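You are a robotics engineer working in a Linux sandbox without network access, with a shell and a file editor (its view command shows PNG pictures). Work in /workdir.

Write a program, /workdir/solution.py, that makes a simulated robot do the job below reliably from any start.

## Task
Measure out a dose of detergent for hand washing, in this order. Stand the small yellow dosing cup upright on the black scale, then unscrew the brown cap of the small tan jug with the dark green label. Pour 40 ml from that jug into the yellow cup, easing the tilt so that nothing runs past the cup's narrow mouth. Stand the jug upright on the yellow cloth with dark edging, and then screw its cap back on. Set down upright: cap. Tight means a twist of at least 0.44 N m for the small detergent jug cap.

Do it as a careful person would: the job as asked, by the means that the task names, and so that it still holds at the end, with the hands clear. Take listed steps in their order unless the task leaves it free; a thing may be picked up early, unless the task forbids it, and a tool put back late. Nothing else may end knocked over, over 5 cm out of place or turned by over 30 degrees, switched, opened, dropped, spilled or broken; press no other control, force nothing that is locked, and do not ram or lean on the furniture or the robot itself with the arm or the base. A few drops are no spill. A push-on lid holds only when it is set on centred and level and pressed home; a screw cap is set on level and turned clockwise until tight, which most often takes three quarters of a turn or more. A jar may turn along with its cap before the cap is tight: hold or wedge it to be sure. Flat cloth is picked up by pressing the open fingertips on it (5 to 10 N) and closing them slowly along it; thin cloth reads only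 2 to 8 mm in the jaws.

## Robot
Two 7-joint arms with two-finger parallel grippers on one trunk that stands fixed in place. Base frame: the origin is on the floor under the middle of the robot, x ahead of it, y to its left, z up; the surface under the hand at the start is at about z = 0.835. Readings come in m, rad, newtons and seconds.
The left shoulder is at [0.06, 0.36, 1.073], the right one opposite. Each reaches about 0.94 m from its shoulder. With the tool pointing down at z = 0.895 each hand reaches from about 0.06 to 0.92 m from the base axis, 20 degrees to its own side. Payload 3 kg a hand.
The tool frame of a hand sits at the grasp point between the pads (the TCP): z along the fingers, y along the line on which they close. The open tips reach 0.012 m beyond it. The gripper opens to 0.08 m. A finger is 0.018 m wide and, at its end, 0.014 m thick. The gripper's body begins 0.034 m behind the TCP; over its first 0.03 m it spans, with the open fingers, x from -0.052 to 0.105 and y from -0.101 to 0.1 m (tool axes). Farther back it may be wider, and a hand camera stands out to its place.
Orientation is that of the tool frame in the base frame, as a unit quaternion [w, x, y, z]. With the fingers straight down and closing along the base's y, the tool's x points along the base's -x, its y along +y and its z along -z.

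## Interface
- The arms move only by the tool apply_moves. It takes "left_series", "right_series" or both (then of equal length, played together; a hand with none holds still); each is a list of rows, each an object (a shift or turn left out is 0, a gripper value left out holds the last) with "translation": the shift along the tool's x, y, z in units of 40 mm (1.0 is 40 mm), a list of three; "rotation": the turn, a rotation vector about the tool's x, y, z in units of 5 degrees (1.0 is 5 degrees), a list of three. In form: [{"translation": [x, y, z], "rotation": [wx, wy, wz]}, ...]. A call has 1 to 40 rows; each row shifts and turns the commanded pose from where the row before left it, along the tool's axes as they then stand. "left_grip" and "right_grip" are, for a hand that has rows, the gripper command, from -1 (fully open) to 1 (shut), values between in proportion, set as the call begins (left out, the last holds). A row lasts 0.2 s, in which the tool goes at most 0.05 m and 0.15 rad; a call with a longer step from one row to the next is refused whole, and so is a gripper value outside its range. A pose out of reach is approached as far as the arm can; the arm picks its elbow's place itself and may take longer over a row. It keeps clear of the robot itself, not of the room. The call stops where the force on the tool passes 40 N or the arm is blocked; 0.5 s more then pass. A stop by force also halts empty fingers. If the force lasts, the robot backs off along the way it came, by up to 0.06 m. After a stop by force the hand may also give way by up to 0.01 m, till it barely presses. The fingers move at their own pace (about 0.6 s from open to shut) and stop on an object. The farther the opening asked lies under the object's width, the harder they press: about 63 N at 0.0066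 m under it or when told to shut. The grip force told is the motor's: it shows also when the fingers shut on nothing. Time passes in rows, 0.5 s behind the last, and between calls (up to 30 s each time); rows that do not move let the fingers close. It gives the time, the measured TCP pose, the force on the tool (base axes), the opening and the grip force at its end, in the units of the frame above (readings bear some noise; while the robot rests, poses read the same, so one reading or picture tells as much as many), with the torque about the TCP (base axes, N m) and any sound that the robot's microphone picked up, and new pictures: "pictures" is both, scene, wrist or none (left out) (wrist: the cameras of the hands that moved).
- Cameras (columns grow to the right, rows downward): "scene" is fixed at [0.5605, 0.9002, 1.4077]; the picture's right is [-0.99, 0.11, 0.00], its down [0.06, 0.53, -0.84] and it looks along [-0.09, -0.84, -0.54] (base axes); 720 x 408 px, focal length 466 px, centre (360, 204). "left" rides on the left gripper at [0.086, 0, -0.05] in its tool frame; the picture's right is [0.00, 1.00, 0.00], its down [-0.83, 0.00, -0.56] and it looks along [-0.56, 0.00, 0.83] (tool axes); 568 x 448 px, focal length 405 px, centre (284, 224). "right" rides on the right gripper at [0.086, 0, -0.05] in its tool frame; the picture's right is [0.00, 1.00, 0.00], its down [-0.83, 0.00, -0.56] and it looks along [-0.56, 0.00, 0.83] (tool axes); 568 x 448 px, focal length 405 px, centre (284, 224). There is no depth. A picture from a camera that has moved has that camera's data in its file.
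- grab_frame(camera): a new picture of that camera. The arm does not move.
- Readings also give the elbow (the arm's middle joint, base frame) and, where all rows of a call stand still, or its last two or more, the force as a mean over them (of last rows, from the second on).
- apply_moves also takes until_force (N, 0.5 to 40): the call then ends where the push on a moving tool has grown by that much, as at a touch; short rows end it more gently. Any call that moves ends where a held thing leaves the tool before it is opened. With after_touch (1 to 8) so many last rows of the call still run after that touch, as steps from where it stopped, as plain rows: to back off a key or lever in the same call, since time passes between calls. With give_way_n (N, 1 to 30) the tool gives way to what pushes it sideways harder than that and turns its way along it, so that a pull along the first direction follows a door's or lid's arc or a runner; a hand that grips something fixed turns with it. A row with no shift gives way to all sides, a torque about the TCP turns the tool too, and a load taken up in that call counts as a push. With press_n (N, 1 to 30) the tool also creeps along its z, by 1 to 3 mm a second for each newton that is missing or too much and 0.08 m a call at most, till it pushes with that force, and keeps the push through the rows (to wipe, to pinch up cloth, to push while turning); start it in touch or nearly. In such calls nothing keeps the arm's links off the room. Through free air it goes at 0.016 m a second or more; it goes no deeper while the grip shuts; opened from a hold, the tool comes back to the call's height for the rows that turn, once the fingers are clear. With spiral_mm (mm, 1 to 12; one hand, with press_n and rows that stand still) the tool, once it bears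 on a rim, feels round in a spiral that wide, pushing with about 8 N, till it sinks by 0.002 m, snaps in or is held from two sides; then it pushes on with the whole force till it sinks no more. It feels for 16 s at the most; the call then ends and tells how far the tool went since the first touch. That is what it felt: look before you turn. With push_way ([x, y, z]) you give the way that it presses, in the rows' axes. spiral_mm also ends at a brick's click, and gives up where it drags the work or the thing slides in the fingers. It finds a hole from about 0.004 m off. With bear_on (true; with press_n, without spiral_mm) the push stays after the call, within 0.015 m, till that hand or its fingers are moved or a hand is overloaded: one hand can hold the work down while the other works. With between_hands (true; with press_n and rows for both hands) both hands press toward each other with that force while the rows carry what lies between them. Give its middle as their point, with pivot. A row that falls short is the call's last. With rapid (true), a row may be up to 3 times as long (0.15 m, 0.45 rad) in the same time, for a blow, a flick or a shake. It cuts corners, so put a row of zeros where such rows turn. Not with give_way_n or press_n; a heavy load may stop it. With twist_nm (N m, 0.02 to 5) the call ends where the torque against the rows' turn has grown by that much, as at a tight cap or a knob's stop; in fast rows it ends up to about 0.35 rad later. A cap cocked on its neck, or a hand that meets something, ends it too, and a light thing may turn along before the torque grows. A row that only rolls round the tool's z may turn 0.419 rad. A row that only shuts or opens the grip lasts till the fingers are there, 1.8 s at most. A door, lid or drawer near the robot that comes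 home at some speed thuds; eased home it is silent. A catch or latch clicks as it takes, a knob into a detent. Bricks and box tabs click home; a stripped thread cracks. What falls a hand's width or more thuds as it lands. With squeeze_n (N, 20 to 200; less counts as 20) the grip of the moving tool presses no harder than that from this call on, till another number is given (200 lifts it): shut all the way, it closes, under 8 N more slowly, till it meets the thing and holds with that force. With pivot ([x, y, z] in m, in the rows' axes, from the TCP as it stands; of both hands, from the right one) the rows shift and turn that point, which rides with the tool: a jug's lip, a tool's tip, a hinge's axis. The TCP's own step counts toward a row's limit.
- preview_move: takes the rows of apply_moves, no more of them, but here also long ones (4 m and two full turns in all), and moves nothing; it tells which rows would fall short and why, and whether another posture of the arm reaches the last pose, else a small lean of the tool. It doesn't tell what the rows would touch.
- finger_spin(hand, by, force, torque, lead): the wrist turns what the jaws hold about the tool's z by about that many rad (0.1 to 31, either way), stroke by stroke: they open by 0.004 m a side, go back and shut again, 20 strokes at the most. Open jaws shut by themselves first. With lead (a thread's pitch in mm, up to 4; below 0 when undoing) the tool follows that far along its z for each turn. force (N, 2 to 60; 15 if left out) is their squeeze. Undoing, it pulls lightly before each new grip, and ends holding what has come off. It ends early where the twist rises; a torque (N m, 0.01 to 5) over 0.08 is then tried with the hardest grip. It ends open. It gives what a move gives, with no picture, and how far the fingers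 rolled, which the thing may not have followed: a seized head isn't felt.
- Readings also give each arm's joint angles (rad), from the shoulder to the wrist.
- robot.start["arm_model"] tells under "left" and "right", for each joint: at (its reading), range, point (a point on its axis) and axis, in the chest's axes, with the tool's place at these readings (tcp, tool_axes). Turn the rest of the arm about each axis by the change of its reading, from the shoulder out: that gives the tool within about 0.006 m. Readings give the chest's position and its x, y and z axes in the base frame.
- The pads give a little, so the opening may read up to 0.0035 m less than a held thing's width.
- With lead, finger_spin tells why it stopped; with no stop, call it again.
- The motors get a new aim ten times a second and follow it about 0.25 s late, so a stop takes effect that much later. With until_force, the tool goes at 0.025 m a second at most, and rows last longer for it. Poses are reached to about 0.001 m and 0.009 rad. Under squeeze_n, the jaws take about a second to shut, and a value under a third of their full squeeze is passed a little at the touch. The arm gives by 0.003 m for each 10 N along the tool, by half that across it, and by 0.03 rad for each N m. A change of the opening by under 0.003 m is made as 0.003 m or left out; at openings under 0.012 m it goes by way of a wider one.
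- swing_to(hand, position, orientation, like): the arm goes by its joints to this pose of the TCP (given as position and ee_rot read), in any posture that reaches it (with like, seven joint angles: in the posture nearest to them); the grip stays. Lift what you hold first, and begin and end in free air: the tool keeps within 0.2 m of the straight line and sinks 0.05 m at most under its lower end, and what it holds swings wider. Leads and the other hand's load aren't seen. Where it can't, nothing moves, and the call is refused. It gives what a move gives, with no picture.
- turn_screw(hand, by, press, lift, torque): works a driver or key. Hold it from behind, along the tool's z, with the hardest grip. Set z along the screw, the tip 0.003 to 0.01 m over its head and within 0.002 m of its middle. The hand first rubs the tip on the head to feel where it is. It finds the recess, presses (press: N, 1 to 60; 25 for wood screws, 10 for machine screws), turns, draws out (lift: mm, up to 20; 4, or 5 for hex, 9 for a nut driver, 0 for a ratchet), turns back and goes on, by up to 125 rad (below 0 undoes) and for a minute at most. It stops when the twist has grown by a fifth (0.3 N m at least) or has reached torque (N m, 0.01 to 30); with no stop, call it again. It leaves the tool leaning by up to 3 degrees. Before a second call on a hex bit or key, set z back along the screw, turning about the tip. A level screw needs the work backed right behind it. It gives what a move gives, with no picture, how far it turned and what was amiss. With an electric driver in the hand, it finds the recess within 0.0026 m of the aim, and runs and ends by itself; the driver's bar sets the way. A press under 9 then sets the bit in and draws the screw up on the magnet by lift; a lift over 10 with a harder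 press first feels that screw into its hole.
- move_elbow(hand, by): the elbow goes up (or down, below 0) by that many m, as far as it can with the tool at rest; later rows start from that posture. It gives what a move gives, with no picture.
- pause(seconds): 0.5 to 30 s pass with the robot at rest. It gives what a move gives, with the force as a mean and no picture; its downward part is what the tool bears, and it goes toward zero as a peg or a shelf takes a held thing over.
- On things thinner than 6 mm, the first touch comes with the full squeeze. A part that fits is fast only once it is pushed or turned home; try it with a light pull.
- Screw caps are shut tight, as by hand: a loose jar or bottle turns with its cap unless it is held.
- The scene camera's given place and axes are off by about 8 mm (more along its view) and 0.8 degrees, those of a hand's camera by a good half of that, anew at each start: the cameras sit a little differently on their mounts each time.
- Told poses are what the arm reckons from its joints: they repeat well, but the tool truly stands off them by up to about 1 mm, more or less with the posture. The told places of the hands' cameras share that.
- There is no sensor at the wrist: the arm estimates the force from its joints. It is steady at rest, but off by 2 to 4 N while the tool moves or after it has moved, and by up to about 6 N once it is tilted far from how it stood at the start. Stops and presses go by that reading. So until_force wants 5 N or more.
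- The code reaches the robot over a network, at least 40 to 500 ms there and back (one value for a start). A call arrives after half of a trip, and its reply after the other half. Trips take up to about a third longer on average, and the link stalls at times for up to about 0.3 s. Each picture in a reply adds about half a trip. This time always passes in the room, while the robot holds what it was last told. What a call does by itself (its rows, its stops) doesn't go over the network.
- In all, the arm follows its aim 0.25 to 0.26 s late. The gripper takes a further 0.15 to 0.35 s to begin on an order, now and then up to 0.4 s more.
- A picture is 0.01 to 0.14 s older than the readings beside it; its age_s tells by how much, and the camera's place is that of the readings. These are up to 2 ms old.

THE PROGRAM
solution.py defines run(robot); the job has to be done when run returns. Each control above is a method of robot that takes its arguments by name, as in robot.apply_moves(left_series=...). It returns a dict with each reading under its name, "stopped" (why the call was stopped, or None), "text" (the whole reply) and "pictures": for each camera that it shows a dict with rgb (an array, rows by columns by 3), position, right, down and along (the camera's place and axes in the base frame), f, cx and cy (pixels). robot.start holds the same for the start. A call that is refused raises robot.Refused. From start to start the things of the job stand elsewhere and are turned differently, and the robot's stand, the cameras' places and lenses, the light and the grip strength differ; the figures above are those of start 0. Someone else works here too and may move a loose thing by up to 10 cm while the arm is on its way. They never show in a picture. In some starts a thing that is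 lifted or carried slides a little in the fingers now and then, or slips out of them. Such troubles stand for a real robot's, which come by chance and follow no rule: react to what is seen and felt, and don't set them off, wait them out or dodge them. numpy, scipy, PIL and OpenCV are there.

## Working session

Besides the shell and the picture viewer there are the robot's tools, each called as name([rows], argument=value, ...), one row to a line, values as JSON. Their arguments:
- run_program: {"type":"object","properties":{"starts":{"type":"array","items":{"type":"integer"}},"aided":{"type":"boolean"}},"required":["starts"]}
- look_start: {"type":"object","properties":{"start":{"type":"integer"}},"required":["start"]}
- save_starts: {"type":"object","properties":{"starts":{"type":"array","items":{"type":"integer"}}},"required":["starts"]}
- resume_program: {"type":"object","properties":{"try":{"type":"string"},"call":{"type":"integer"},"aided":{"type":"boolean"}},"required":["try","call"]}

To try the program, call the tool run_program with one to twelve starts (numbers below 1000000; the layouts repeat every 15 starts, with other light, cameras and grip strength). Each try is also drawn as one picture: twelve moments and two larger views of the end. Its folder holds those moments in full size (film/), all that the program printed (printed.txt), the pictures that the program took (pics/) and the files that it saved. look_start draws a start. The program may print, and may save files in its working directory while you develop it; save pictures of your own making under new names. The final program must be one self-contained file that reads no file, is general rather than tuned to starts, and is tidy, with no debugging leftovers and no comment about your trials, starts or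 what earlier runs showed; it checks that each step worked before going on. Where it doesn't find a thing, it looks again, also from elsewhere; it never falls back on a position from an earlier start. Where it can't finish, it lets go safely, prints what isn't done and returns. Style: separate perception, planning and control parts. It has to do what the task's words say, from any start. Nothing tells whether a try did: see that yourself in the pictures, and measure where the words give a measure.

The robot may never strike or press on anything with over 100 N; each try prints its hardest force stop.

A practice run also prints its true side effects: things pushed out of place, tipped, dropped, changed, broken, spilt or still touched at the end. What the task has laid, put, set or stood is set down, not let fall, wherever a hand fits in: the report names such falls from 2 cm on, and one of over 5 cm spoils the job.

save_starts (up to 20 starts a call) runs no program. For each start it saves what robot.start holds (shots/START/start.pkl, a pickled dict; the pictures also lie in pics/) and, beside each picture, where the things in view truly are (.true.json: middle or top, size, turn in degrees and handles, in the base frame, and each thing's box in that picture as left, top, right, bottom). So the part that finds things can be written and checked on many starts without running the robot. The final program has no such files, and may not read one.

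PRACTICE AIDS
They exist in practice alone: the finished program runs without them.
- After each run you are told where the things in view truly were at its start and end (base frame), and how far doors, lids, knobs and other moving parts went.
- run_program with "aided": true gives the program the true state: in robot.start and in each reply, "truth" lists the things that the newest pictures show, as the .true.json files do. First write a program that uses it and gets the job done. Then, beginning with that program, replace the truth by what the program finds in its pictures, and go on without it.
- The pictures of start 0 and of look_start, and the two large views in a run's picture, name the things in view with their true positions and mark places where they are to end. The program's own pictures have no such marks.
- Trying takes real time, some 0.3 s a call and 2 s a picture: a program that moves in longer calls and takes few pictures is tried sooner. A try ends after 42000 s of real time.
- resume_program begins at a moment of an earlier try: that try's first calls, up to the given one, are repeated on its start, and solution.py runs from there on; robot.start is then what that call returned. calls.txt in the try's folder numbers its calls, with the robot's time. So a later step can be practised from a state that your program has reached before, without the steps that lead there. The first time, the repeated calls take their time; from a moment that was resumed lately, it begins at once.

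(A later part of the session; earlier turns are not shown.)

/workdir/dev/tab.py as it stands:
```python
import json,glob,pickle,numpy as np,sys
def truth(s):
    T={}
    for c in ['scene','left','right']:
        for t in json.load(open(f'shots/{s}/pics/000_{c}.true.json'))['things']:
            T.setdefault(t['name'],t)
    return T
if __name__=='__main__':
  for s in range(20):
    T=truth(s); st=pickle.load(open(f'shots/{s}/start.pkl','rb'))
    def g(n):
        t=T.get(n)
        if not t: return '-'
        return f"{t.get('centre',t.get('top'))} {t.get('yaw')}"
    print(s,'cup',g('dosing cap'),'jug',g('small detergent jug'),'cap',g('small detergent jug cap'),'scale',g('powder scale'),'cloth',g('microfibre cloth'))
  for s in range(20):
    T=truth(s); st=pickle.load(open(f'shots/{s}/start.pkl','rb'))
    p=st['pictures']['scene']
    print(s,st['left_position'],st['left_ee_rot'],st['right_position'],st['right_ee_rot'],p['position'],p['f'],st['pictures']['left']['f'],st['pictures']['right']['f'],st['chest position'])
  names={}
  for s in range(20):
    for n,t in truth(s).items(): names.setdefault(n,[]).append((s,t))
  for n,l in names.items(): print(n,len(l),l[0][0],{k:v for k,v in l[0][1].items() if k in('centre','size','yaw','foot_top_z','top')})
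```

run_program(starts=[0,2,4,11,13,1], aided=true)

```text
start 0: the program ran to its end; ended at 10 s after 10 calls; force stops 0; side effects: none; picture: runs/012_start0/film.png
truly, at the start (base frame, m): dosing cap middle [0.57, 0.273, 0.864], turned -93.0 degrees; powder scale pan top [0.548, 0.4, 0.853], turned -90.0 degrees; small detergent jug middle [0.655, 0.091, 0.923], turned 173.0 degrees; microfibre cloth middle [0.551, -0.02, 0.844], its own corners [[0.499, -0.071, 0.838], [0.665, -0.044, 0.841], [0.605, 0.051, 0.839], [0.441, 0.03, 0.838]], 45% lying open; hair oil bottle middle [0.814, -0.085, 1.251], turned -93.0 degrees; small detergent jug cap middle [0.673, 0.089, 1.019], turned 173.0 degrees; spray bottle trigger middle [0.833, 0.085, 1.06], turned to -0.0 degrees (shut 0.0, open 20.0); powder scale middle [0.53, 0.4, 0.844], turned -90.0 degrees; hand wash bottle pump middle [0.79, 0.435, 0.996], slid to -0.0 (shut 0.0, open 0.013); powder scale tare button middle [0.444, 0.345, 0.854], slid to -0.0 (shut 0.0, open 0.002); spray can middle [0.522, -0.192, 0.895], turned 70.0 degrees; spray bottle middle [0.82, 0.12, 0.97], turned 110.0 degrees; penlight battery middle [0.718, 0.537, 0.842], turned 9.0 degrees; penlight battery middle [0.71, 0.57, 0.842], turned 4.0 degrees; wax tin middle [0.72, 0.36, 0.848], turned -90.0 degrees; hand wash bottle middle [0.8, 0.435, 0.902], turned -90.0 degrees
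truly, at the end (base frame, m): dosing cap middle [0.57, 0.273, 0.864], turned -93.0 degrees; powder scale pan top [0.548, 0.4, 0.853], turned -90.0 degrees; small detergent jug middle [0.655, 0.091, 0.923], turned 173.0 degrees; microfibre cloth middle [0.551, -0.02, 0.844], its own corners [[0.499, -0.071, 0.838], [0.665, -0.044, 0.841], [0.605, 0.051, 0.839], [0.441, 0.03, 0.838]], 45% lying open; small detergent jug cap middle [0.673, 0.089, 1.019], turned 173.0 degrees; powder scale tare button middle [0.444, 0.345, 0.854], slid to -0.0 (shut 0.0, open 0.002); powder scale middle [0.53, 0.4, 0.844], turned -90.0 degrees; sponge middle [0.69, 0.2, 0.851]; wax tin middle [0.744, 0.23, 0.848], turned -90.0 degrees; wax tin middle [0.732, 0.295, 0.848], turned -90.0 degrees; hand wash bottle pump middle [0.79, 0.435, 0.996], slid to -0.0 (shut 0.0, open 0.013); spray bottle middle [0.82, 0.12, 0.97], turned 110.0 degrees; wax tin middle [0.72, 0.36, 0.848], turned -90.0 degrees; spray can cap middle [0.522, -0.192, 0.968], turned 70.0 degrees; electric toothbrush power button middle [0.763, 0.69, 0.935], slid to -0.0 (shut 0.0, open 0.002)
truly, parts that move: spray bottle trigger turns from 0 (shut) to 20 (open) degrees: -0 at the start, -0 to -0 on the way, -0 at the end; hand wash bottle pump slides from 0 (shut) to 13 (open) mm: -0 at the start, -0 to -0 on the way, -0 at the end; powder scale tare button slides from 0 (shut) to 2 (open) mm: -0 at the start, -0 to -0 on the way, -0 at the end; electric toothbrush power button slides from 0 (shut) to 2 (open) mm: -0 at the start, -0 to -0 on the way, -0 at the end
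TROUBLE survey the right hand stopped 26 mm and 3 degrees short (None) 9.4 t: 9.4
left_position: [0.4196, 0.5804, 1.2002]
left_ee_rot: [0.0, 0.001, 1.0, 0.0]
left_contact_force: [-1.6, -0.8, 1.0]
left_torque: [0.03, -0.06, 0.16]
left_finger_gap: 0.0801
left_gripper_force: 0.1
left_joint angles: [-0.286, -0.447, -0.213, 2.185, -0.093, 1.398, -0.464]
left_elbow: [-0.0059, 0.359, 1.3931]
right_position: [0.4773, 0.2101, 1.1639]
right_ee_rot: [-0.06, -0.514, 0.855, -0.041]
right_contact_force: [-0.8, -1.4, 1.2]
right_torque: [0.14, 0.14, 0.06]
right_finger_gap: 0.0801
right_gripper_force: 0.1
right_joint angles: [1.138, 0.862, -0.555, 0.555, 0.379, 1.925, -0.244]
right_elbow: [0.2191, -0.119, 1.225]
right hand out of reach, approached as far as the arm can: row 5 (row 5: the arm is stretched; short by 0.026 m and 0.052 rad)
right joints allow a turn about the tool's z of: [2.269, -3.491]
chest position: [-0.0001, -0.0002, 1.0729]
chest axes: [[1.0, 0.0, 0.0001], [0

start 2: the program ran to its end; ended at 12 s after 10 calls; force stops 0; side effects: none; picture: runs/012_start2/film.png
truly, at the start (base frame, m): dosing cap middle [0.422, 0.302, 0.864], turned -6.0 degrees; powder scale pan top [0.498, 0.5, 0.853], turned -90.0 degrees; small detergent jug middle [0.492, 0.195, 0.923], turned 9.0 degrees; microfibre cloth middle [0.501, 0.08, 0.844], its own corners [[0.449, 0.029, 0.838], [0.615, 0.056, 0.841], [0.555, 0.151, 0.839], [0.391, 0.13, 0.838]], 45% lying open; small detergent jug cap middle [0.474, 0.192, 1.019], turned 9.0 degrees; spray can cap middle [0.472, -0.092, 0.968], turned 70.0 degrees; face mist nozzle middle [0.472, -0.092, 0.964], slid to -0.0 (shut 0.0, open 0.004); powder scale tare button middle [0.394, 0.445, 0.854], slid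 to -0.0 (shut 0.0, open 0.002); powder scale middle [0.48, 0.5, 0.844], turned -90.0 degrees; spray can middle [0.472, -0.092, 0.895], turned 70.0 degrees; detergent jug cap middle [0.427, -0.262, 1.076], turned -97.0 degrees; hand wash bottle pump middle [0.74, 0.535, 0.996], slid to -0.0 (shut 0.0, open 0.013); wax tin middle [0.67, 0.46, 0.848], turned -90.0 degrees; wax tin middle [0.682, 0.395, 0.848], turned -90.0 degrees; sponge middle [0.64, 0.3, 0.851]
truly, at the end (base frame, m): dosing cap middle [0.422, 0.302, 0.864], turned -6.0 degrees; powder scale pan top [0.498, 0.5, 0.853], turned -90.0 degrees; small detergent jug middle [0.492, 0.195, 0.923], turned 9.0 degrees; microfibre cloth middle [0.501, 0.08, 0.844], its own corners [[0.449, 0.029, 0.838], [0.615, 0.056, 0.841], [0.555, 0.151, 0.839], [0.391, 0.13, 0.838]], 45% lying open; small detergent jug cap middle [0.474, 0.192, 1.019], turned 9.0 degrees; spray can cap middle [0.472, -0.092, 0.968], turned 70.0 degrees; face mist nozzle middle [0.472, -0.092, 0.964], slid to -0.0 (shut 0.0, open 0.004); sponge middle [0.64, 0.3, 0.851]; powder scale middle [0.48, 0.5, 0.844], turned -90.0 degrees; powder scale tare button middle [0.394, 0.445, 0.854], slid to -0.0 (shut 0.0, open 0.002); spray bottle middle [0.77, 0.22, 0.97], turned 110.0 degrees; hand wash bottle pump middle [0.74, 0.535, 0.996], slid to -0.0 (shut 0.0, open 0.013); wax tin middle [0.694, 0.33, 0.848], turned -90.0 degrees; spray can middle [0.472, -0.092, 0.895], turned 70.0 degrees; wax tin middle [0.682, 0.395, 0.848], turned -90.0 degrees; soap bar middle [0.75, 0.125, 0.848], turned -10.0 degrees
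truly, parts that move: face mist nozzle slides from 0 (shut) to 4 (open) mm: -0 at the start, -0 to -0 on the way, -0 at the end; powder scale tare button slides from 0 (shut) to 2 (open) mm: -0 at the start, -0 to -0 on the way, -0 at the end; hand wash bottle pump slides from 0 (shut) to 13 (open) mm: -0 at the start, -0 to -0 on the way, -0 at the end; electric toothbrush power button slides from 0 (shut) to 2 (open) mm: -0 at the start, -0 to -0 on the way, -0 at the end; spray bottle trigger turns from 0 (shut) to 20 (open) degrees: -0 at the start, -0 to -0 on the way, -0 at the end
TROUBLE survey the right hand stopped 26 mm and 4 degrees short (None) 11.5 t: 11.5
left_position: [0.4202, 0.5805, 1.2002]
left_ee_rot: [0.0, 0.0, 1.0, 0.0]
left_contact_force: [-1.3, 0.8, 0.9]
left_torque: [-0.09, 0.06, 0.03]
left_finger_gap: 0.08
left_gripper_force: 0.0
left_joint angles: [-0.332, -0.443, -0.178, 2.183, -0.077, 1.395, -0.48]
left_elbow: [-0.0028, 0.3539, 1.3929]
right_position: [0.48, 0.2094, 1.1656]
right_ee_rot: [-0.058, -0.513, 0.856, -0.043]
right_contact_force: [1.5, 0.2, 0.9]
right_torque: [0.09, 0.32, -0.03]
right_finger_gap: 0.08
right_gripper_force: 0.1
right_joint angles: [1.014, 0.853, -0.209, 0.506, 0.12, 1.929, -0.182]
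right_elbow: [0.2279, -0.1222, 1.22]
right hand out of reach, approached as far as the arm can: row 5 (row 5: the arm is stretched; short by 0.026 m and 0.052 rad)
right joints allow a turn about the tool's z of: [2.269, -3.491]
chest position: [-0.0, -0.0001, 1.0729]
chest axes: [[1.0, 0.0, 0.0], [0.0, 1.0, 0.0001

start 4: the program ran to its end; ended at 11 s after 10 calls; force stops 0; side effects: none; picture: runs/012_start4/film.png
truly, at the start (base frame, m): dosing cap middle [0.532, 0.301, 0.864], turned -29.0 degrees; powder scale pan top [0.498, 0.45, 0.853], turned -90.0 degrees; small detergent jug middle [0.414, 0.148, 0.923], turned -164.0 degrees; microfibre cloth middle [0.501, 0.03, 0.844], its own corners [[0.449, -0.021, 0.838], [0.615, 0.006, 0.841], [0.555, 0.101, 0.839], [0.391, 0.08, 0.838]], 45% lying open; hair oil bottle middle [0.764, -0.035, 1.251], turned -93.0 degrees; cleansing oil bottle middle [0.765, 0.038, 1.261], turned -95.0 degrees; spray bottle trigger middle [0.783, 0.135, 1.06], turned to -0.0 degrees (shut 0.0, open 20.0); small detergent jug cap middle [0.432, 0.153, 1.019], turned -164.0 degrees; hand wash bottle pump middle [0.74, 0.485, 0.996], slid to -0.0 (shut 0.0, open 0.013); powder scale middle [0.48, 0.45, 0.844], turned -90.0 degrees; spray bottle middle [0.77, 0.17, 0.97], turned 110.0 degrees; electric toothbrush head middle [0.722, 0.74, 1.053], turned to -40.0 degrees (shut -40.0, open 40.0); powder scale tare button middle [0.394, 0.395, 0.854], slid to -0.0 (shut 0.0, open 0.002); soap bar middle [0.75, 0.075, 0.848], turned -10.0 degrees; hand wash bottle middle [0.75, 0.485, 0.902], turned -90.0 degrees; wax tin middle [0.67, 0.41, 0.848], turned -90.0 degrees
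truly, at the end (base frame, m): dosing cap middle [0.532, 0.301, 0.864], turned -29.0 degrees; powder scale pan top [0.498, 0.45, 0.853], turned -90.0 degrees; small detergent jug middle [0.414, 0.148, 0.923], turned -164.0 degrees; microfibre cloth middle [0.501, 0.03, 0.844], its own corners [[0.449, -0.021, 0.838], [0.615, 0.006, 0.841], [0.555, 0.101, 0.839], [0.391, 0.08, 0.838]], 45% lying open; small detergent jug cap middle [0.432, 0.153, 1.019], turned -164.0 degrees; spray bottle trigger middle [0.783, 0.135, 1.06], turned to -0.0 degrees (shut 0.0, open 20.0); cleansing oil bottle middle [0.765, 0.038, 1.261], turned -95.0 degrees; sponge middle [0.64, 0.25, 0.851]; powder scale tare button middle [0.394, 0.395, 0.854], slid to -0.0 (shut 0.0, open 0.002); spray bottle middle [0.77, 0.17, 0.97], turned 110.0 degrees; powder scale middle [0.48, 0.45, 0.844], turned -90.0 degrees; hair oil bottle middle [0.764, -0.035, 1.251], turned -93.0 degrees; wax tin middle [0.694, 0.28, 0.848], turned -90.0 degrees; hand wash bottle pump middle [0.74, 0.485, 0.996], slid to -0.0 (shut 0.0, open 0.013); wax tin middle [0.682, 0.345, 0.848], turned -90.0 degrees; wax tin middle [0.67, 0.41, 0.848], turned -90.0 degrees
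truly, parts that move: spray bottle trigger turns from 0 (shut) to 20 (open) degrees: -0 at the start, -0 to -0 on the way, -0 at the end; hand wash bottle pump slides from 0 (shut) to 13 (open) mm: -0 at the start, -0 to -0 on the way, -0 at the end; electric toothbrush head turns from -40 (shut) to 40 (open) degrees: -40 at the start, -40 to -40 on the way, -40 at the end; powder scale tare button slides from 0 (shut) to 2 (open) mm: -0 at the start, -0 to -0 on the way, -0 at the end; electric toothbrush power button slides from 0 (shut) to 2 (open) mm: -0 at the start, -0 to -0 on the way, -0 at the end; face mist nozzle slides from 0 (shut) to 4 (open) mm: -0 at the start, -0 to -0 on the way, -0 at the end
TROUBLE survey the right hand stopped 25 mm and 4 degrees short (None) 10.6 t: 10.6
left_position: [0.4201, 0.5797, 1.1999]
left_ee_rot: [0.0, 0.001, 1.0, 0.001]
left_contact_force: [-0.4, -0.4, -0.4]
left_torque: [-0.1, 0.01, -0.05]
left_finger_gap: 0.0799
left_gripper_force: 0.1
left_joint angles: [-0.361, -0.443, -0.152, 2.187, -0.066, 1.393, -0.489]
left_elbow: [-0.0021, 0.35, 1.3929]
right_position: [0.4789, 0.2107, 1.1654]
right_ee_rot: [-0.057, -0.512, 0.856, -0.043]
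right_contact_force: [-0.5, -0.4, 0.1]
right_torque: [-0.22, -0.1, 0.21]
right_finger_gap: 0.0799
right_gripper_force: 0.2
right_joint angles: [1.009, 0.853, -0.187, 0.504, 0.103, 1.927, -0.173]
right_elbow: [0.228, -0.1208, 1.2191]
right hand out of reach, approached as far as the arm can: row 5 (row 5: the arm is stretched; short by 0.026 m and 0.052 rad)
right joints allow a turn about the tool's z of: [2.269, -3.491]
chest position: [0.0001, -0.0001, 1.0731]
chest axes: [[1.0, 0.0, 0.0],

start 11: the program ran to its end; ended at 9 s after 10 calls; force stops 0; side effects: none; picture: runs/012_start11/film.png
truly, at the start (base frame, m): dosing cap middle [0.443, 0.314, 0.864], turned -175.0 degrees; powder scale pan top [0.548, 0.45, 0.853], turned -90.0 degrees; small detergent jug middle [0.7, 0.085, 0.923], turned -88.0 degrees; microfibre cloth middle [0.551, 0.03, 0.844], its own corners [[0.499, -0.021, 0.838], [0.665, 0.006, 0.841], [0.605, 0.101, 0.839], [0.441, 0.08, 0.838]], 45% lying open; hair oil bottle middle [0.814, -0.035, 1.251], turned -93.0 degrees; mirror cabinet hair oil bottle lid middle [0.813, -0.035, 1.311], turned to -0.0 degrees (shut 0.0, open 150.0); cleansing oil bottle middle [0.815, 0.038, 1.261], turned -95.0 degrees; spray can cap middle [0.522, -0.142, 0.968], turned 70.0 degrees; face mist nozzle middle [0.522, -0.142, 0.964], slid to -0.0 (shut 0.0, open 0.004); mirror cabinet cleansing oil bottle lid middle [0.814, 0.038, 1.331], turned to -0.0 degrees (shut 0.0, open 150.0); small detergent jug cap middle [0.699, 0.103, 1.019], turned -88.0 degrees; detergent jug cap middle [0.477, -0.312, 1.076], turned -97.0 degrees; spray can middle [0.522, -0.142, 0.895], turned 70.0 degrees; powder scale tare button middle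 [0.444, 0.395, 0.854], slid to -0.0 (shut 0.0, open 0.002); spray bottle trigger middle [0.833, 0.135, 1.06], turned to -0.0 degrees (shut 0.0, open 20.0); powder scale middle [0.53, 0.45, 0.844], turned -90.0 degrees
truly, at the end (base frame, m): dosing cap middle [0.443, 0.314, 0.864], turned -175.0 degrees; powder scale pan top [0.548, 0.45, 0.853], turned -90.0 degrees; small detergent jug middle [0.7, 0.085, 0.923], turned -88.0 degrees; microfibre cloth middle [0.551, 0.03, 0.844], its own corners [[0.499, -0.021, 0.838], [0.665, 0.006, 0.841], [0.605, 0.101, 0.839], [0.441, 0.08, 0.838]], 45% lying open; small detergent jug cap middle [0.699, 0.103, 1.019], turned -88.0 degrees; powder scale tare button middle [0.444, 0.395, 0.854], slid to -0.0 (shut 0.0, open 0.002); spray bottle trigger middle [0.833, 0.135, 1.06], turned to -0.0 degrees (shut 0.0, open 20.0); sponge middle [0.69, 0.25, 0.851]; cleansing oil bottle middle [0.815, 0.038, 1.261], turned -95.0 degrees; powder scale middle [0.53, 0.45, 0.844], turned -90.0 degrees; spray can cap middle [0.522, -0.142, 0.968], turned 70.0 degrees; face mist nozzle middle [0.522, -0.142, 0.964], slid to -0.0 (shut 0.0, open 0.004); mirror cabinet cleansing oil bottle lid middle [0.814, 0.038, 1.331], turned to -0.0 degrees (shut 0.0, open 150.0); spray bottle middle [0.82, 0.17, 0.97], turned 110.0 degrees; wax tin middle [0.744, 0.28, 0.848], turned -90.0 degrees; hair oil bottle middle [0.814, -0.035, 1.251], turned -93.0 degrees
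truly, parts that move: mirror cabinet hair oil bottle lid turns from 0 (shut) to 150 (open) degrees: -0 at the start, -0 to -0 on the way, -0 at the end; face mist nozzle slides from 0 (shut) to 4 (open) mm: -0 at the start, -0 to -0 on the way, -0 at the end; mirror cabinet cleansing oil bottle lid turns from 0 (shut) to 150 (open) degrees: -0 at the start, -0 to -0 on the way, -0 at the end; powder scale tare button slides from 0 (shut) to 2 (open) mm: -0 at the start, -0 to -0 on the way, -0 at the end; spray bottle trigger turns from 0 (shut) to 20 (open) degrees: -0 at the start, -0 to -0 on the way, -0 at the end; hand wash bottle pump slides from 0 (shut) to 13 (open) mm: -0 at the start, -0 to -0 on the way, -0 at the end
TROUBLE survey the right hand stopped 26 mm and 4 degrees short (None) 9.1 t: 9.1
left_position: [0.4198, 0.5804, 1.1993]
left_ee_rot: [-0.001, 0.002, 1.0, 0.0]
left_contact_force: [-0.3, 1.5, -2.2]
left_torque: [-0.24, 0.03, 0.1]
left_finger_gap: 0.0799
left_gripper_force: 0.0
left_joint angles: [-0.218, -0.456, -0.269, 2.185, -0.119, 1.4, -0.443]
left_elbow: [-0.011, 0.3672, 1.3921]
right_position: [0.4777, 0.2102, 1.1665]
right_ee_rot: [-0.059, -0.511, 0.857, -0.04]
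right_contact_force: [-0.3, 0.4, -2.2]
right_torque: [-0.17, -0.09, 0.05]
right_finger_gap: 0.0799
right_gripper_force: 0.1
right_joint angles: [0.833, 0.859, 0.353, 0.51, -0.291, 1.937, -0.073]
right_elbow: [0.234, -0.1258, 1.2208]
right hand out of reach, approached as far as the arm can: row 5 (row 5: the arm is stretched; short by 0.027 m and 0.07 rad)
right joints allow a turn about the tool's z of: [2.094, -3.665]
chest position: [0.0001, 0.0002, 1.073]
chest axes: [[1.0, 0.0001, -0.0001],

start 13: the program ran to its end; ended at 10 s after 10 calls; force stops 0; side effects: none; picture: runs/012_start13/film.png
truly, at the start (base frame, m): dosing cap middle [0.424, 0.235, 0.864], turned 109.0 degrees; powder scale pan top [0.548, 0.4, 0.853], turned -90.0 degrees; small detergent jug middle [0.432, 0.132, 0.923], turned -2.0 degrees; microfibre cloth middle [0.551, -0.02, 0.844], its own corners [[0.499, -0.071, 0.838], [0.665, -0.044, 0.841], [0.605, 0.051, 0.839], [0.441, 0.03, 0.838]], 45% lying open; spray can cap middle [0.522, -0.192, 0.968], turned 70.0 degrees; face mist nozzle middle [0.522, -0.192, 0.964], slid to -0.0 (shut 0.0, open 0.004); small detergent jug cap middle [0.414, 0.133, 1.019], turned -2.0 degrees; powder scale middle [0.53, 0.4, 0.844], turned -90.0 degrees; spray can middle [0.522, -0.192, 0.895], turned 70.0 degrees; hand wash bottle pump middle [0.79, 0.435, 0.996], slid to -0.0 (shut 0.0, open 0.013); powder scale tare button middle [0.444, 0.345, 0.854], slid to -0.0 (shut 0.0, open 0.002); penlight battery middle [0.718, 0.537, 0.842], turned 9.0 degrees; penlight battery middle [0.71, 0.57, 0.842], turned 4.0 degrees; wax tin middle [0.72, 0.36, 0.848], turned -90.0 degrees; electric toothbrush power button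 middle [0.763, 0.69, 0.935], slid to -0.0 (shut 0.0, open 0.002); spray bottle middle [0.82, 0.12, 0.97], turned 110.0 degrees
truly, at the end (base frame, m): dosing cap middle [0.424, 0.235, 0.864], turned 109.0 degrees; powder scale pan top [0.548, 0.4, 0.853], turned -90.0 degrees; small detergent jug middle [0.432, 0.132, 0.923], turned -2.0 degrees; microfibre cloth middle [0.551, -0.02, 0.844], its own corners [[0.499, -0.071, 0.838], [0.665, -0.044, 0.841], [0.605, 0.051, 0.839], [0.441, 0.03, 0.838]], 45% lying open; small detergent jug cap middle [0.414, 0.133, 1.019], turned -2.0 degrees; powder scale tare button middle [0.444, 0.345, 0.854], slid to -0.0 (shut 0.0, open 0.002); powder scale middle [0.53, 0.4, 0.844], turned -90.0 degrees; sponge middle [0.69, 0.2, 0.851]; wax tin middle [0.744, 0.23, 0.848], turned -90.0 degrees; wax tin middle [0.732, 0.295, 0.848], turned -90.0 degrees; hand wash bottle pump middle [0.79, 0.435, 0.996], slid to -0.0 (shut 0.0, open 0.013); spray bottle middle [0.82, 0.12, 0.97], turned 110.0 degrees; wax tin middle [0.72, 0.36, 0.848], turned -90.0 degrees; electric toothbrush power button middle [0.763, 0.69, 0.935], slid to -0.0 (shut 0.0, open 0.002); spray can cap middle [0.522, -0.192, 0.968], turned 70.0 degrees
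truly, parts that move: face mist nozzle slides from 0 (shut) to 4 (open) mm: -0 at the start, -0 to -0 on the way, -0 at the end; hand wash bottle pump slides from 0 (shut) to 13 (open) mm: -0 at the start, -0 to -0 on the way, -0 at the end; powder scale tare button slides from 0 (shut) to 2 (open) mm: -0 at the start, -0 to -0 on the way, -0 at the end; electric toothbrush power button slides from 0 (shut) to 2 (open) mm: -0 at the start, -0 to -0 on the way, -0 at the end
TROUBLE survey the right hand stopped 26 mm and 4 degrees short (None) 10.0 t: 10.0
left_position: [0.4206, 0.5794, 1.2]
left_ee_rot: [-0.001, 0.001, 1.0, 0.0]
left_contact_force: [-1.2, -0.5, -0.4]
left_torque: [0.27, -0.13, 0.06]
left_finger_gap: 0.08
left_gripper_force: 0.0
left_joint angles: [-0.295, -0.445, -0.206, 2.183, -0.089, 1.396, -0.464]
left_elbow: [-0.005, 0.358, 1.3929]
right_position: [0.4778, 0.21, 1.164]
right_ee_rot: [-0.06, -0.512, 0.856, -0.04]
right_contact_force: [-0.2, 0.5, -0.1]
right_torque: [-0.25, -0.05, -0.06]
right_finger_gap: 0.08
right_gripper_force: 0.0
right_joint angles: [0.82, 0.848, 0.372, 0.541, -0.298, 1.925, -0.072]
right_elbow: [0.234, -0.1289, 1.224]
right hand out of reach, approached as far as the arm can: row 5 (row 5: the arm is stretched; short by 0.027 m and 0.07 rad)
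right joints allow a turn about the tool's z of: [2.094, -3.665]
chest position: [-0.0001, -0.0, 1.0729]
chest axes: [[1.0, 0.0001, 0.0], [-0.0001, 1

start 1: the program ran to its end; ended at 11 s after 10 calls; force stops 0; side effects: none; picture: runs/012_start1/film.png
truly, at the start (base frame, m): dosing cap middle [0.494, 0.303, 0.864], turned 105.0 degrees; powder scale pan top [0.498, 0.45, 0.853], turned -90.0 degrees; small detergent jug middle [0.448, 0.195, 0.923], turned -164.0 degrees; microfibre cloth middle [0.501, 0.03, 0.844], its own corners [[0.449, -0.021, 0.838], [0.615, 0.006, 0.841], [0.555, 0.101, 0.839], [0.391, 0.08, 0.838]], 45% lying open; small detergent jug cap middle [0.466, 0.2, 1.019], turned -164.0 degrees; powder scale middle [0.48, 0.45, 0.844], turned -90.0 degrees; powder scale tare button middle [0.394, 0.395, 0.854], slid to -0.0 (shut 0.0, open 0.002); spray can cap middle [0.472, -0.142, 0.968], turned 70.0 degrees; face mist nozzle middle [0.472, -0.142, 0.964], slid to -0.0 (shut 0.0, open 0.004); spray bottle trigger middle [0.783, 0.136, 1.06], turned to -0.0 degrees (shut 0.0, open 20.0); penlight battery middle [0.66, 0.62, 0.842], turned 4.0 degrees; penlight battery middle [0.668, 0.587, 0.842], turned 9.0 degrees; spray can middle [0.472, -0.142, 0.895], turned 70.0 degrees; penlight battery middle [0.668, 0.653, 0.842], turned -1.0 degrees; penlight battery middle [0.66, 0.684, 0.842], turned -6.0 degrees; electric toothbrush power button middle [0.713, 0.74, 0.935], slid to -0.0 (shut 0.0, open 0.002)
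truly, at the end (base frame, m): dosing cap middle [0.494, 0.303, 0.864], turned 105.0 degrees; powder scale pan top [0.498, 0.45, 0.853], turned -90.0 degrees; small detergent jug middle [0.448, 0.195, 0.923], turned -164.0 degrees; microfibre cloth middle [0.501, 0.03, 0.844], its own corners [[0.449, -0.021, 0.838], [0.615, 0.006, 0.841], [0.555, 0.101, 0.839], [0.391, 0.08, 0.838]], 45% lying open; small detergent jug cap middle [0.466, 0.2, 1.019], turned -164.0 degrees; spray bottle trigger middle [0.783, 0.136, 1.06], turned to -0.0 degrees (shut 0.0, open 20.0); cleansing oil bottle middle [0.765, 0.038, 1.261], turned -95.0 degrees; sponge middle [0.64, 0.25, 0.851]; electric toothbrush head middle [0.722, 0.74, 1.053], turned to -40.0 degrees (shut -40.0, open 40.0); powder scale tare button middle [0.394, 0.395, 0.854], slid to -0.0 (shut 0.0, open 0.002); spray bottle middle [0.77, 0.17, 0.97], turned 110.0 degrees; powder scale middle [0.48, 0.45, 0.844], turned -90.0 degrees; hand wash bottle pump middle [0.74, 0.485, 0.996], slid to -0.0 (shut 0.0, open 0.013); wax tin middle [0.694, 0.28, 0.848], turned -90.0 degrees; spray can cap middle [0.472, -0.142, 0.968], turned 70.0 degrees; wax tin middle [0.682, 0.345, 0.848], turned -90.0 degrees
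truly, parts that move: powder scale tare button slides from 0 (shut) to 2 (open) mm: -0 at the start, -0 to -0 on the way, -0 at the end; face mist nozzle slides from 0 (shut) to 4 (open) mm: -0 at the start, -0 to -0 on the way, -0 at the end; spray bottle trigger turns from 0 (shut) to 20 (open) degrees: -0 at the start, -0 to -0 on the way, -0 at the end; electric toothbrush power button slides from 0 (shut) to 2 (open) mm: -0 at the start, -0 to -0 on the way, -0 at the end; hand wash bottle pump slides from 0 (shut) to 13 (open) mm: -0 at the start, -0 to -0 on the way, -0 at the end; electric toothbrush head turns from -40 (shut) to 40 (open) degrees: -40 at the start, -40 to -40 on the way, -40 at the end
TROUBLE survey the right hand stopped 27 mm and 4 degrees short (None) 10.4 t: 10.4
left_position: [0.4198, 0.5797, 1.1998]
left_ee_rot: [0.0, 0.0, 1.0, 0.0]
left_contact_force: [0.7, 0.4, -0.4]
left_torque: [-0.05, -0.06, -0.26]
left_finger_gap: 0.0799
left_gripper_force: 0.1
left_joint angles: [-0.483, -0.438, -0.052, 2.187, -0.023, 1.391, -0.529]
left_elbow: [0.0058, 0.3362, 1.3939]
right_position: [0.4783, 0.2089, 1.1655]
right_ee_rot: [-0.057, -0.51, 0.857, -0.043]
right_contact_force: [1.8, -0.5, -0.1]
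right_torque: [0.13, 0.14, 0.12]
right_finger_gap: 0.0799
right_gripper_force: 0.2
right_joint angles: [1.127, 0.829, -0.487, 0.597, 0.311, 1.899, -0.23]
right_elbow: [0.216, -0.1219, 1.233]
right hand out of reach, approached as far as the arm can: row 5 (row 5: the arm is stretched; short by 0.027 m and 0.07 rad)
right joints allow a turn about the tool's z of: [2.269, -3.491]
chest position: [-0.0001, 0.0001, 1.0729]
chest axes: [[1.0, 0.0, 0.0], [0.0, 1.
```

```bash
cd /workdir/dev; cat kin.py; cat ds.py
```

```text
import pickle,numpy as np
from lib0 import *
st=pickle.load(open('/workdir/shots/0/start.pkl','rb'))
CH=np.array([0,0,1.073])
def rod(a,t):
    K=np.array([[0,-a[2],a[1]],[a[2],0,-a[0]],[-a[1],a[0],0]]); return np.eye(3)+np.sin(t)*K+(1-np.cos(t))*K@K
class Arm:
    def __init__(s,h):
        m=st['arm_model'][h]; s.at=np.array(m['at']); s.rg=np.array(m['range']); s.pt=np.array(m['point'])+CH; s.ax=np.array([unit(a) for a in m['axis']]); s.tcp=np.array(m['tcp'])+CH
        s.R=Rot.from_matrix(np.array(m['tool_axes']).T).as_matrix()
    def fk(s,q):
        R=np.eye(3);t=np.zeros(3);P=[];A=[]
        for i in range(7):
            P.append(R@s.pt[i]+t);A.append(R@s.ax[i])
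            r=rod(s.ax[i],q[i]-s.at[i]); t=t+R@(s.pt[i]-r@s.pt[i]); R=R@r
        return R@s.tcp+t,R@s.R,np.array(P),np.array(A)
    def ik(s,p,R,q,it=60,pref=None,k=0.0):
        q=q.copy()
        for i in range(it):
            x,X,P,A=s.fk(q)
            e=np.r_[p-x,0.3*Rot.from_matrix(R@X.T).as_rotvec()]
            J=np.vstack([np.cross(A,x-P).T,0.3*A.T])
            Ji=J.T@np.linalg.inv(J@J.T+1e-4*np.eye(6))
            dq=Ji@e
            if pref is not None and i<it-4: dq+=k*(np.eye(7)-Ji@J)@(pref-q)
            elif np.linalg.norm(e)<1e-4: break
            q=np.clip(q+dq*min(1,0.3/np.abs(dq).max()),s.rg[:,0],s.rg[:,1])
        return q,np.linalg.norm(e)
    def margin(s,q): return min((q-s.rg[:,0]).min(),(s.rg[:,1]-q).min())
    def family(s,p,R,n=60,seed=0):
        rng=np.random.default_rng(seed);out=[]
        for i in range(n):
            q0=rng.uniform(s.rg[:,0],s.rg[:,1]);q0[0]*=0.5;q0[2]*=0.5
            q,e=s.ik(p,R,q0)
            if e<1e-3: out.append(q)
        return out
import sys,glob,pickle,json,time,os
sys.path.insert(0,'/workdir/dev')
for f in sorted(glob.glob('/workdir/dev/p[0-9]_*.py')): exec(compile(open(f).read(),f,'exec'))
from tab import truth as _truth
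def pic(f):
    c=json.load(open(f[:-4]+'.json')); c['rgb']=cv2.imread(f)[...,::-1].copy(); return c
def survey(s,run='011'):
    out={}
    for h in('left','right'):
        cam=Camera(); vs=[View(pic(f),cam,0.08) for f in sorted(glob.glob(f'/workdir/runs/{run}_start{s}/pics/*_{h}.png'))]
        cf=f'/tmp/cal_{run}_{s}_{h}.pkl'
        if os.path.exists(cf): p,R,cam.white=pickle.load(open(cf,'rb')); cam.mount=Pose(p,R)
        else: cam.calibrate(vs); pickle.dump((cam.mount.p,cam.mount.R,cam.white),open(cf,'wb'))
        out[h]=vs
    return out
def poses(T):
    o={}
    if 'dosing cap' in T: o['cup']=standing(T['dosing cap']['centre'],T['dosing cap']['foot_top_z'][0])
    if 'small detergent jug' in T:
        j=T['small detergent jug']; o['jug']=standing(np.array(j['centre'])-0.018*heading(j['yaw']),j['foot_top_z'][0],j['yaw'])
    if 'small detergent jug cap' in T: c=T['small detergent jug cap']; o['cap']=standing(c['centre'],c['foot_top_z'][0])
    if 'powder scale' in T: o['scale']=standing(T['powder scale']['centre'],COUNTER_Z,T['powder scale']['yaw']+90)@Pose([-0.085,0,0])
    if 'microfibre cloth' in T: o['cloth']=standing(T['microfibre cloth']['centre'],COUNTER_Z)
    return o
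def start_poses(s):
    os.chdir('/workdir'); return poses(_truth(s%15))
def draw(v,items,z=2,crop=True,pad=15):
    im=cv2.resize(v.rgb,None,fx=z,fy=z,interpolation=cv2.INTER_CUBIC); allp=[]
    for shape,pose,col in items:
        o=[(q+0.5)*z-0.5 for q in v.outlines(shape,pose)]; allp+=o
        m=paint(o,im.shape[:2]); im[(m-cv2.erode(m,np.ones((3,3))))>0]=col
    if crop:
        P=np.vstack(allp); lo=np.maximum(P.min(0)-pad*z,0).astype(int); hi=np.maximum(P.max(0)+pad*z,lo+5).astype(int); im=im[lo[1]:hi[1],lo[0]:hi[0]]
    return im
def sheet(ims,out='/workdir/view/a.png',W=1900):
    rows=[];cur=[];w=0
    for i in ims:
        if i.size==0: continue
        if i.ndim==2: i=np.dstack([i]*3)
        if w+i.shape[1]>W and cur: rows.append(cur);cur=[];w=0
        cur.append(i[:,:W]);w+=i.shape[1]+2
    rows.append(cur); M=np.zeros((sum(max(i.shape[0] for i in r)+2 for r in rows),W,3),np.uint8);y=0
    for r in rows:
        x=0
        for i in r: M[y:y+i.shape[0],x:x+i.shape[1]]=i;x+=i.shape[1]+2
        y+=max(i.shape[0] for i in r)+2
    cv2.imwrite(out,M[...,::-1])

def err(a,b,yaw=False):
    if a is None: return '   none   '
    d=(a.p-b.p)*1e3
    return '(%.1f %.1f%s)'%(d[0],d[1],' %.1fd'%wrap(a.yaw-b.yaw) if yaw else '')
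```

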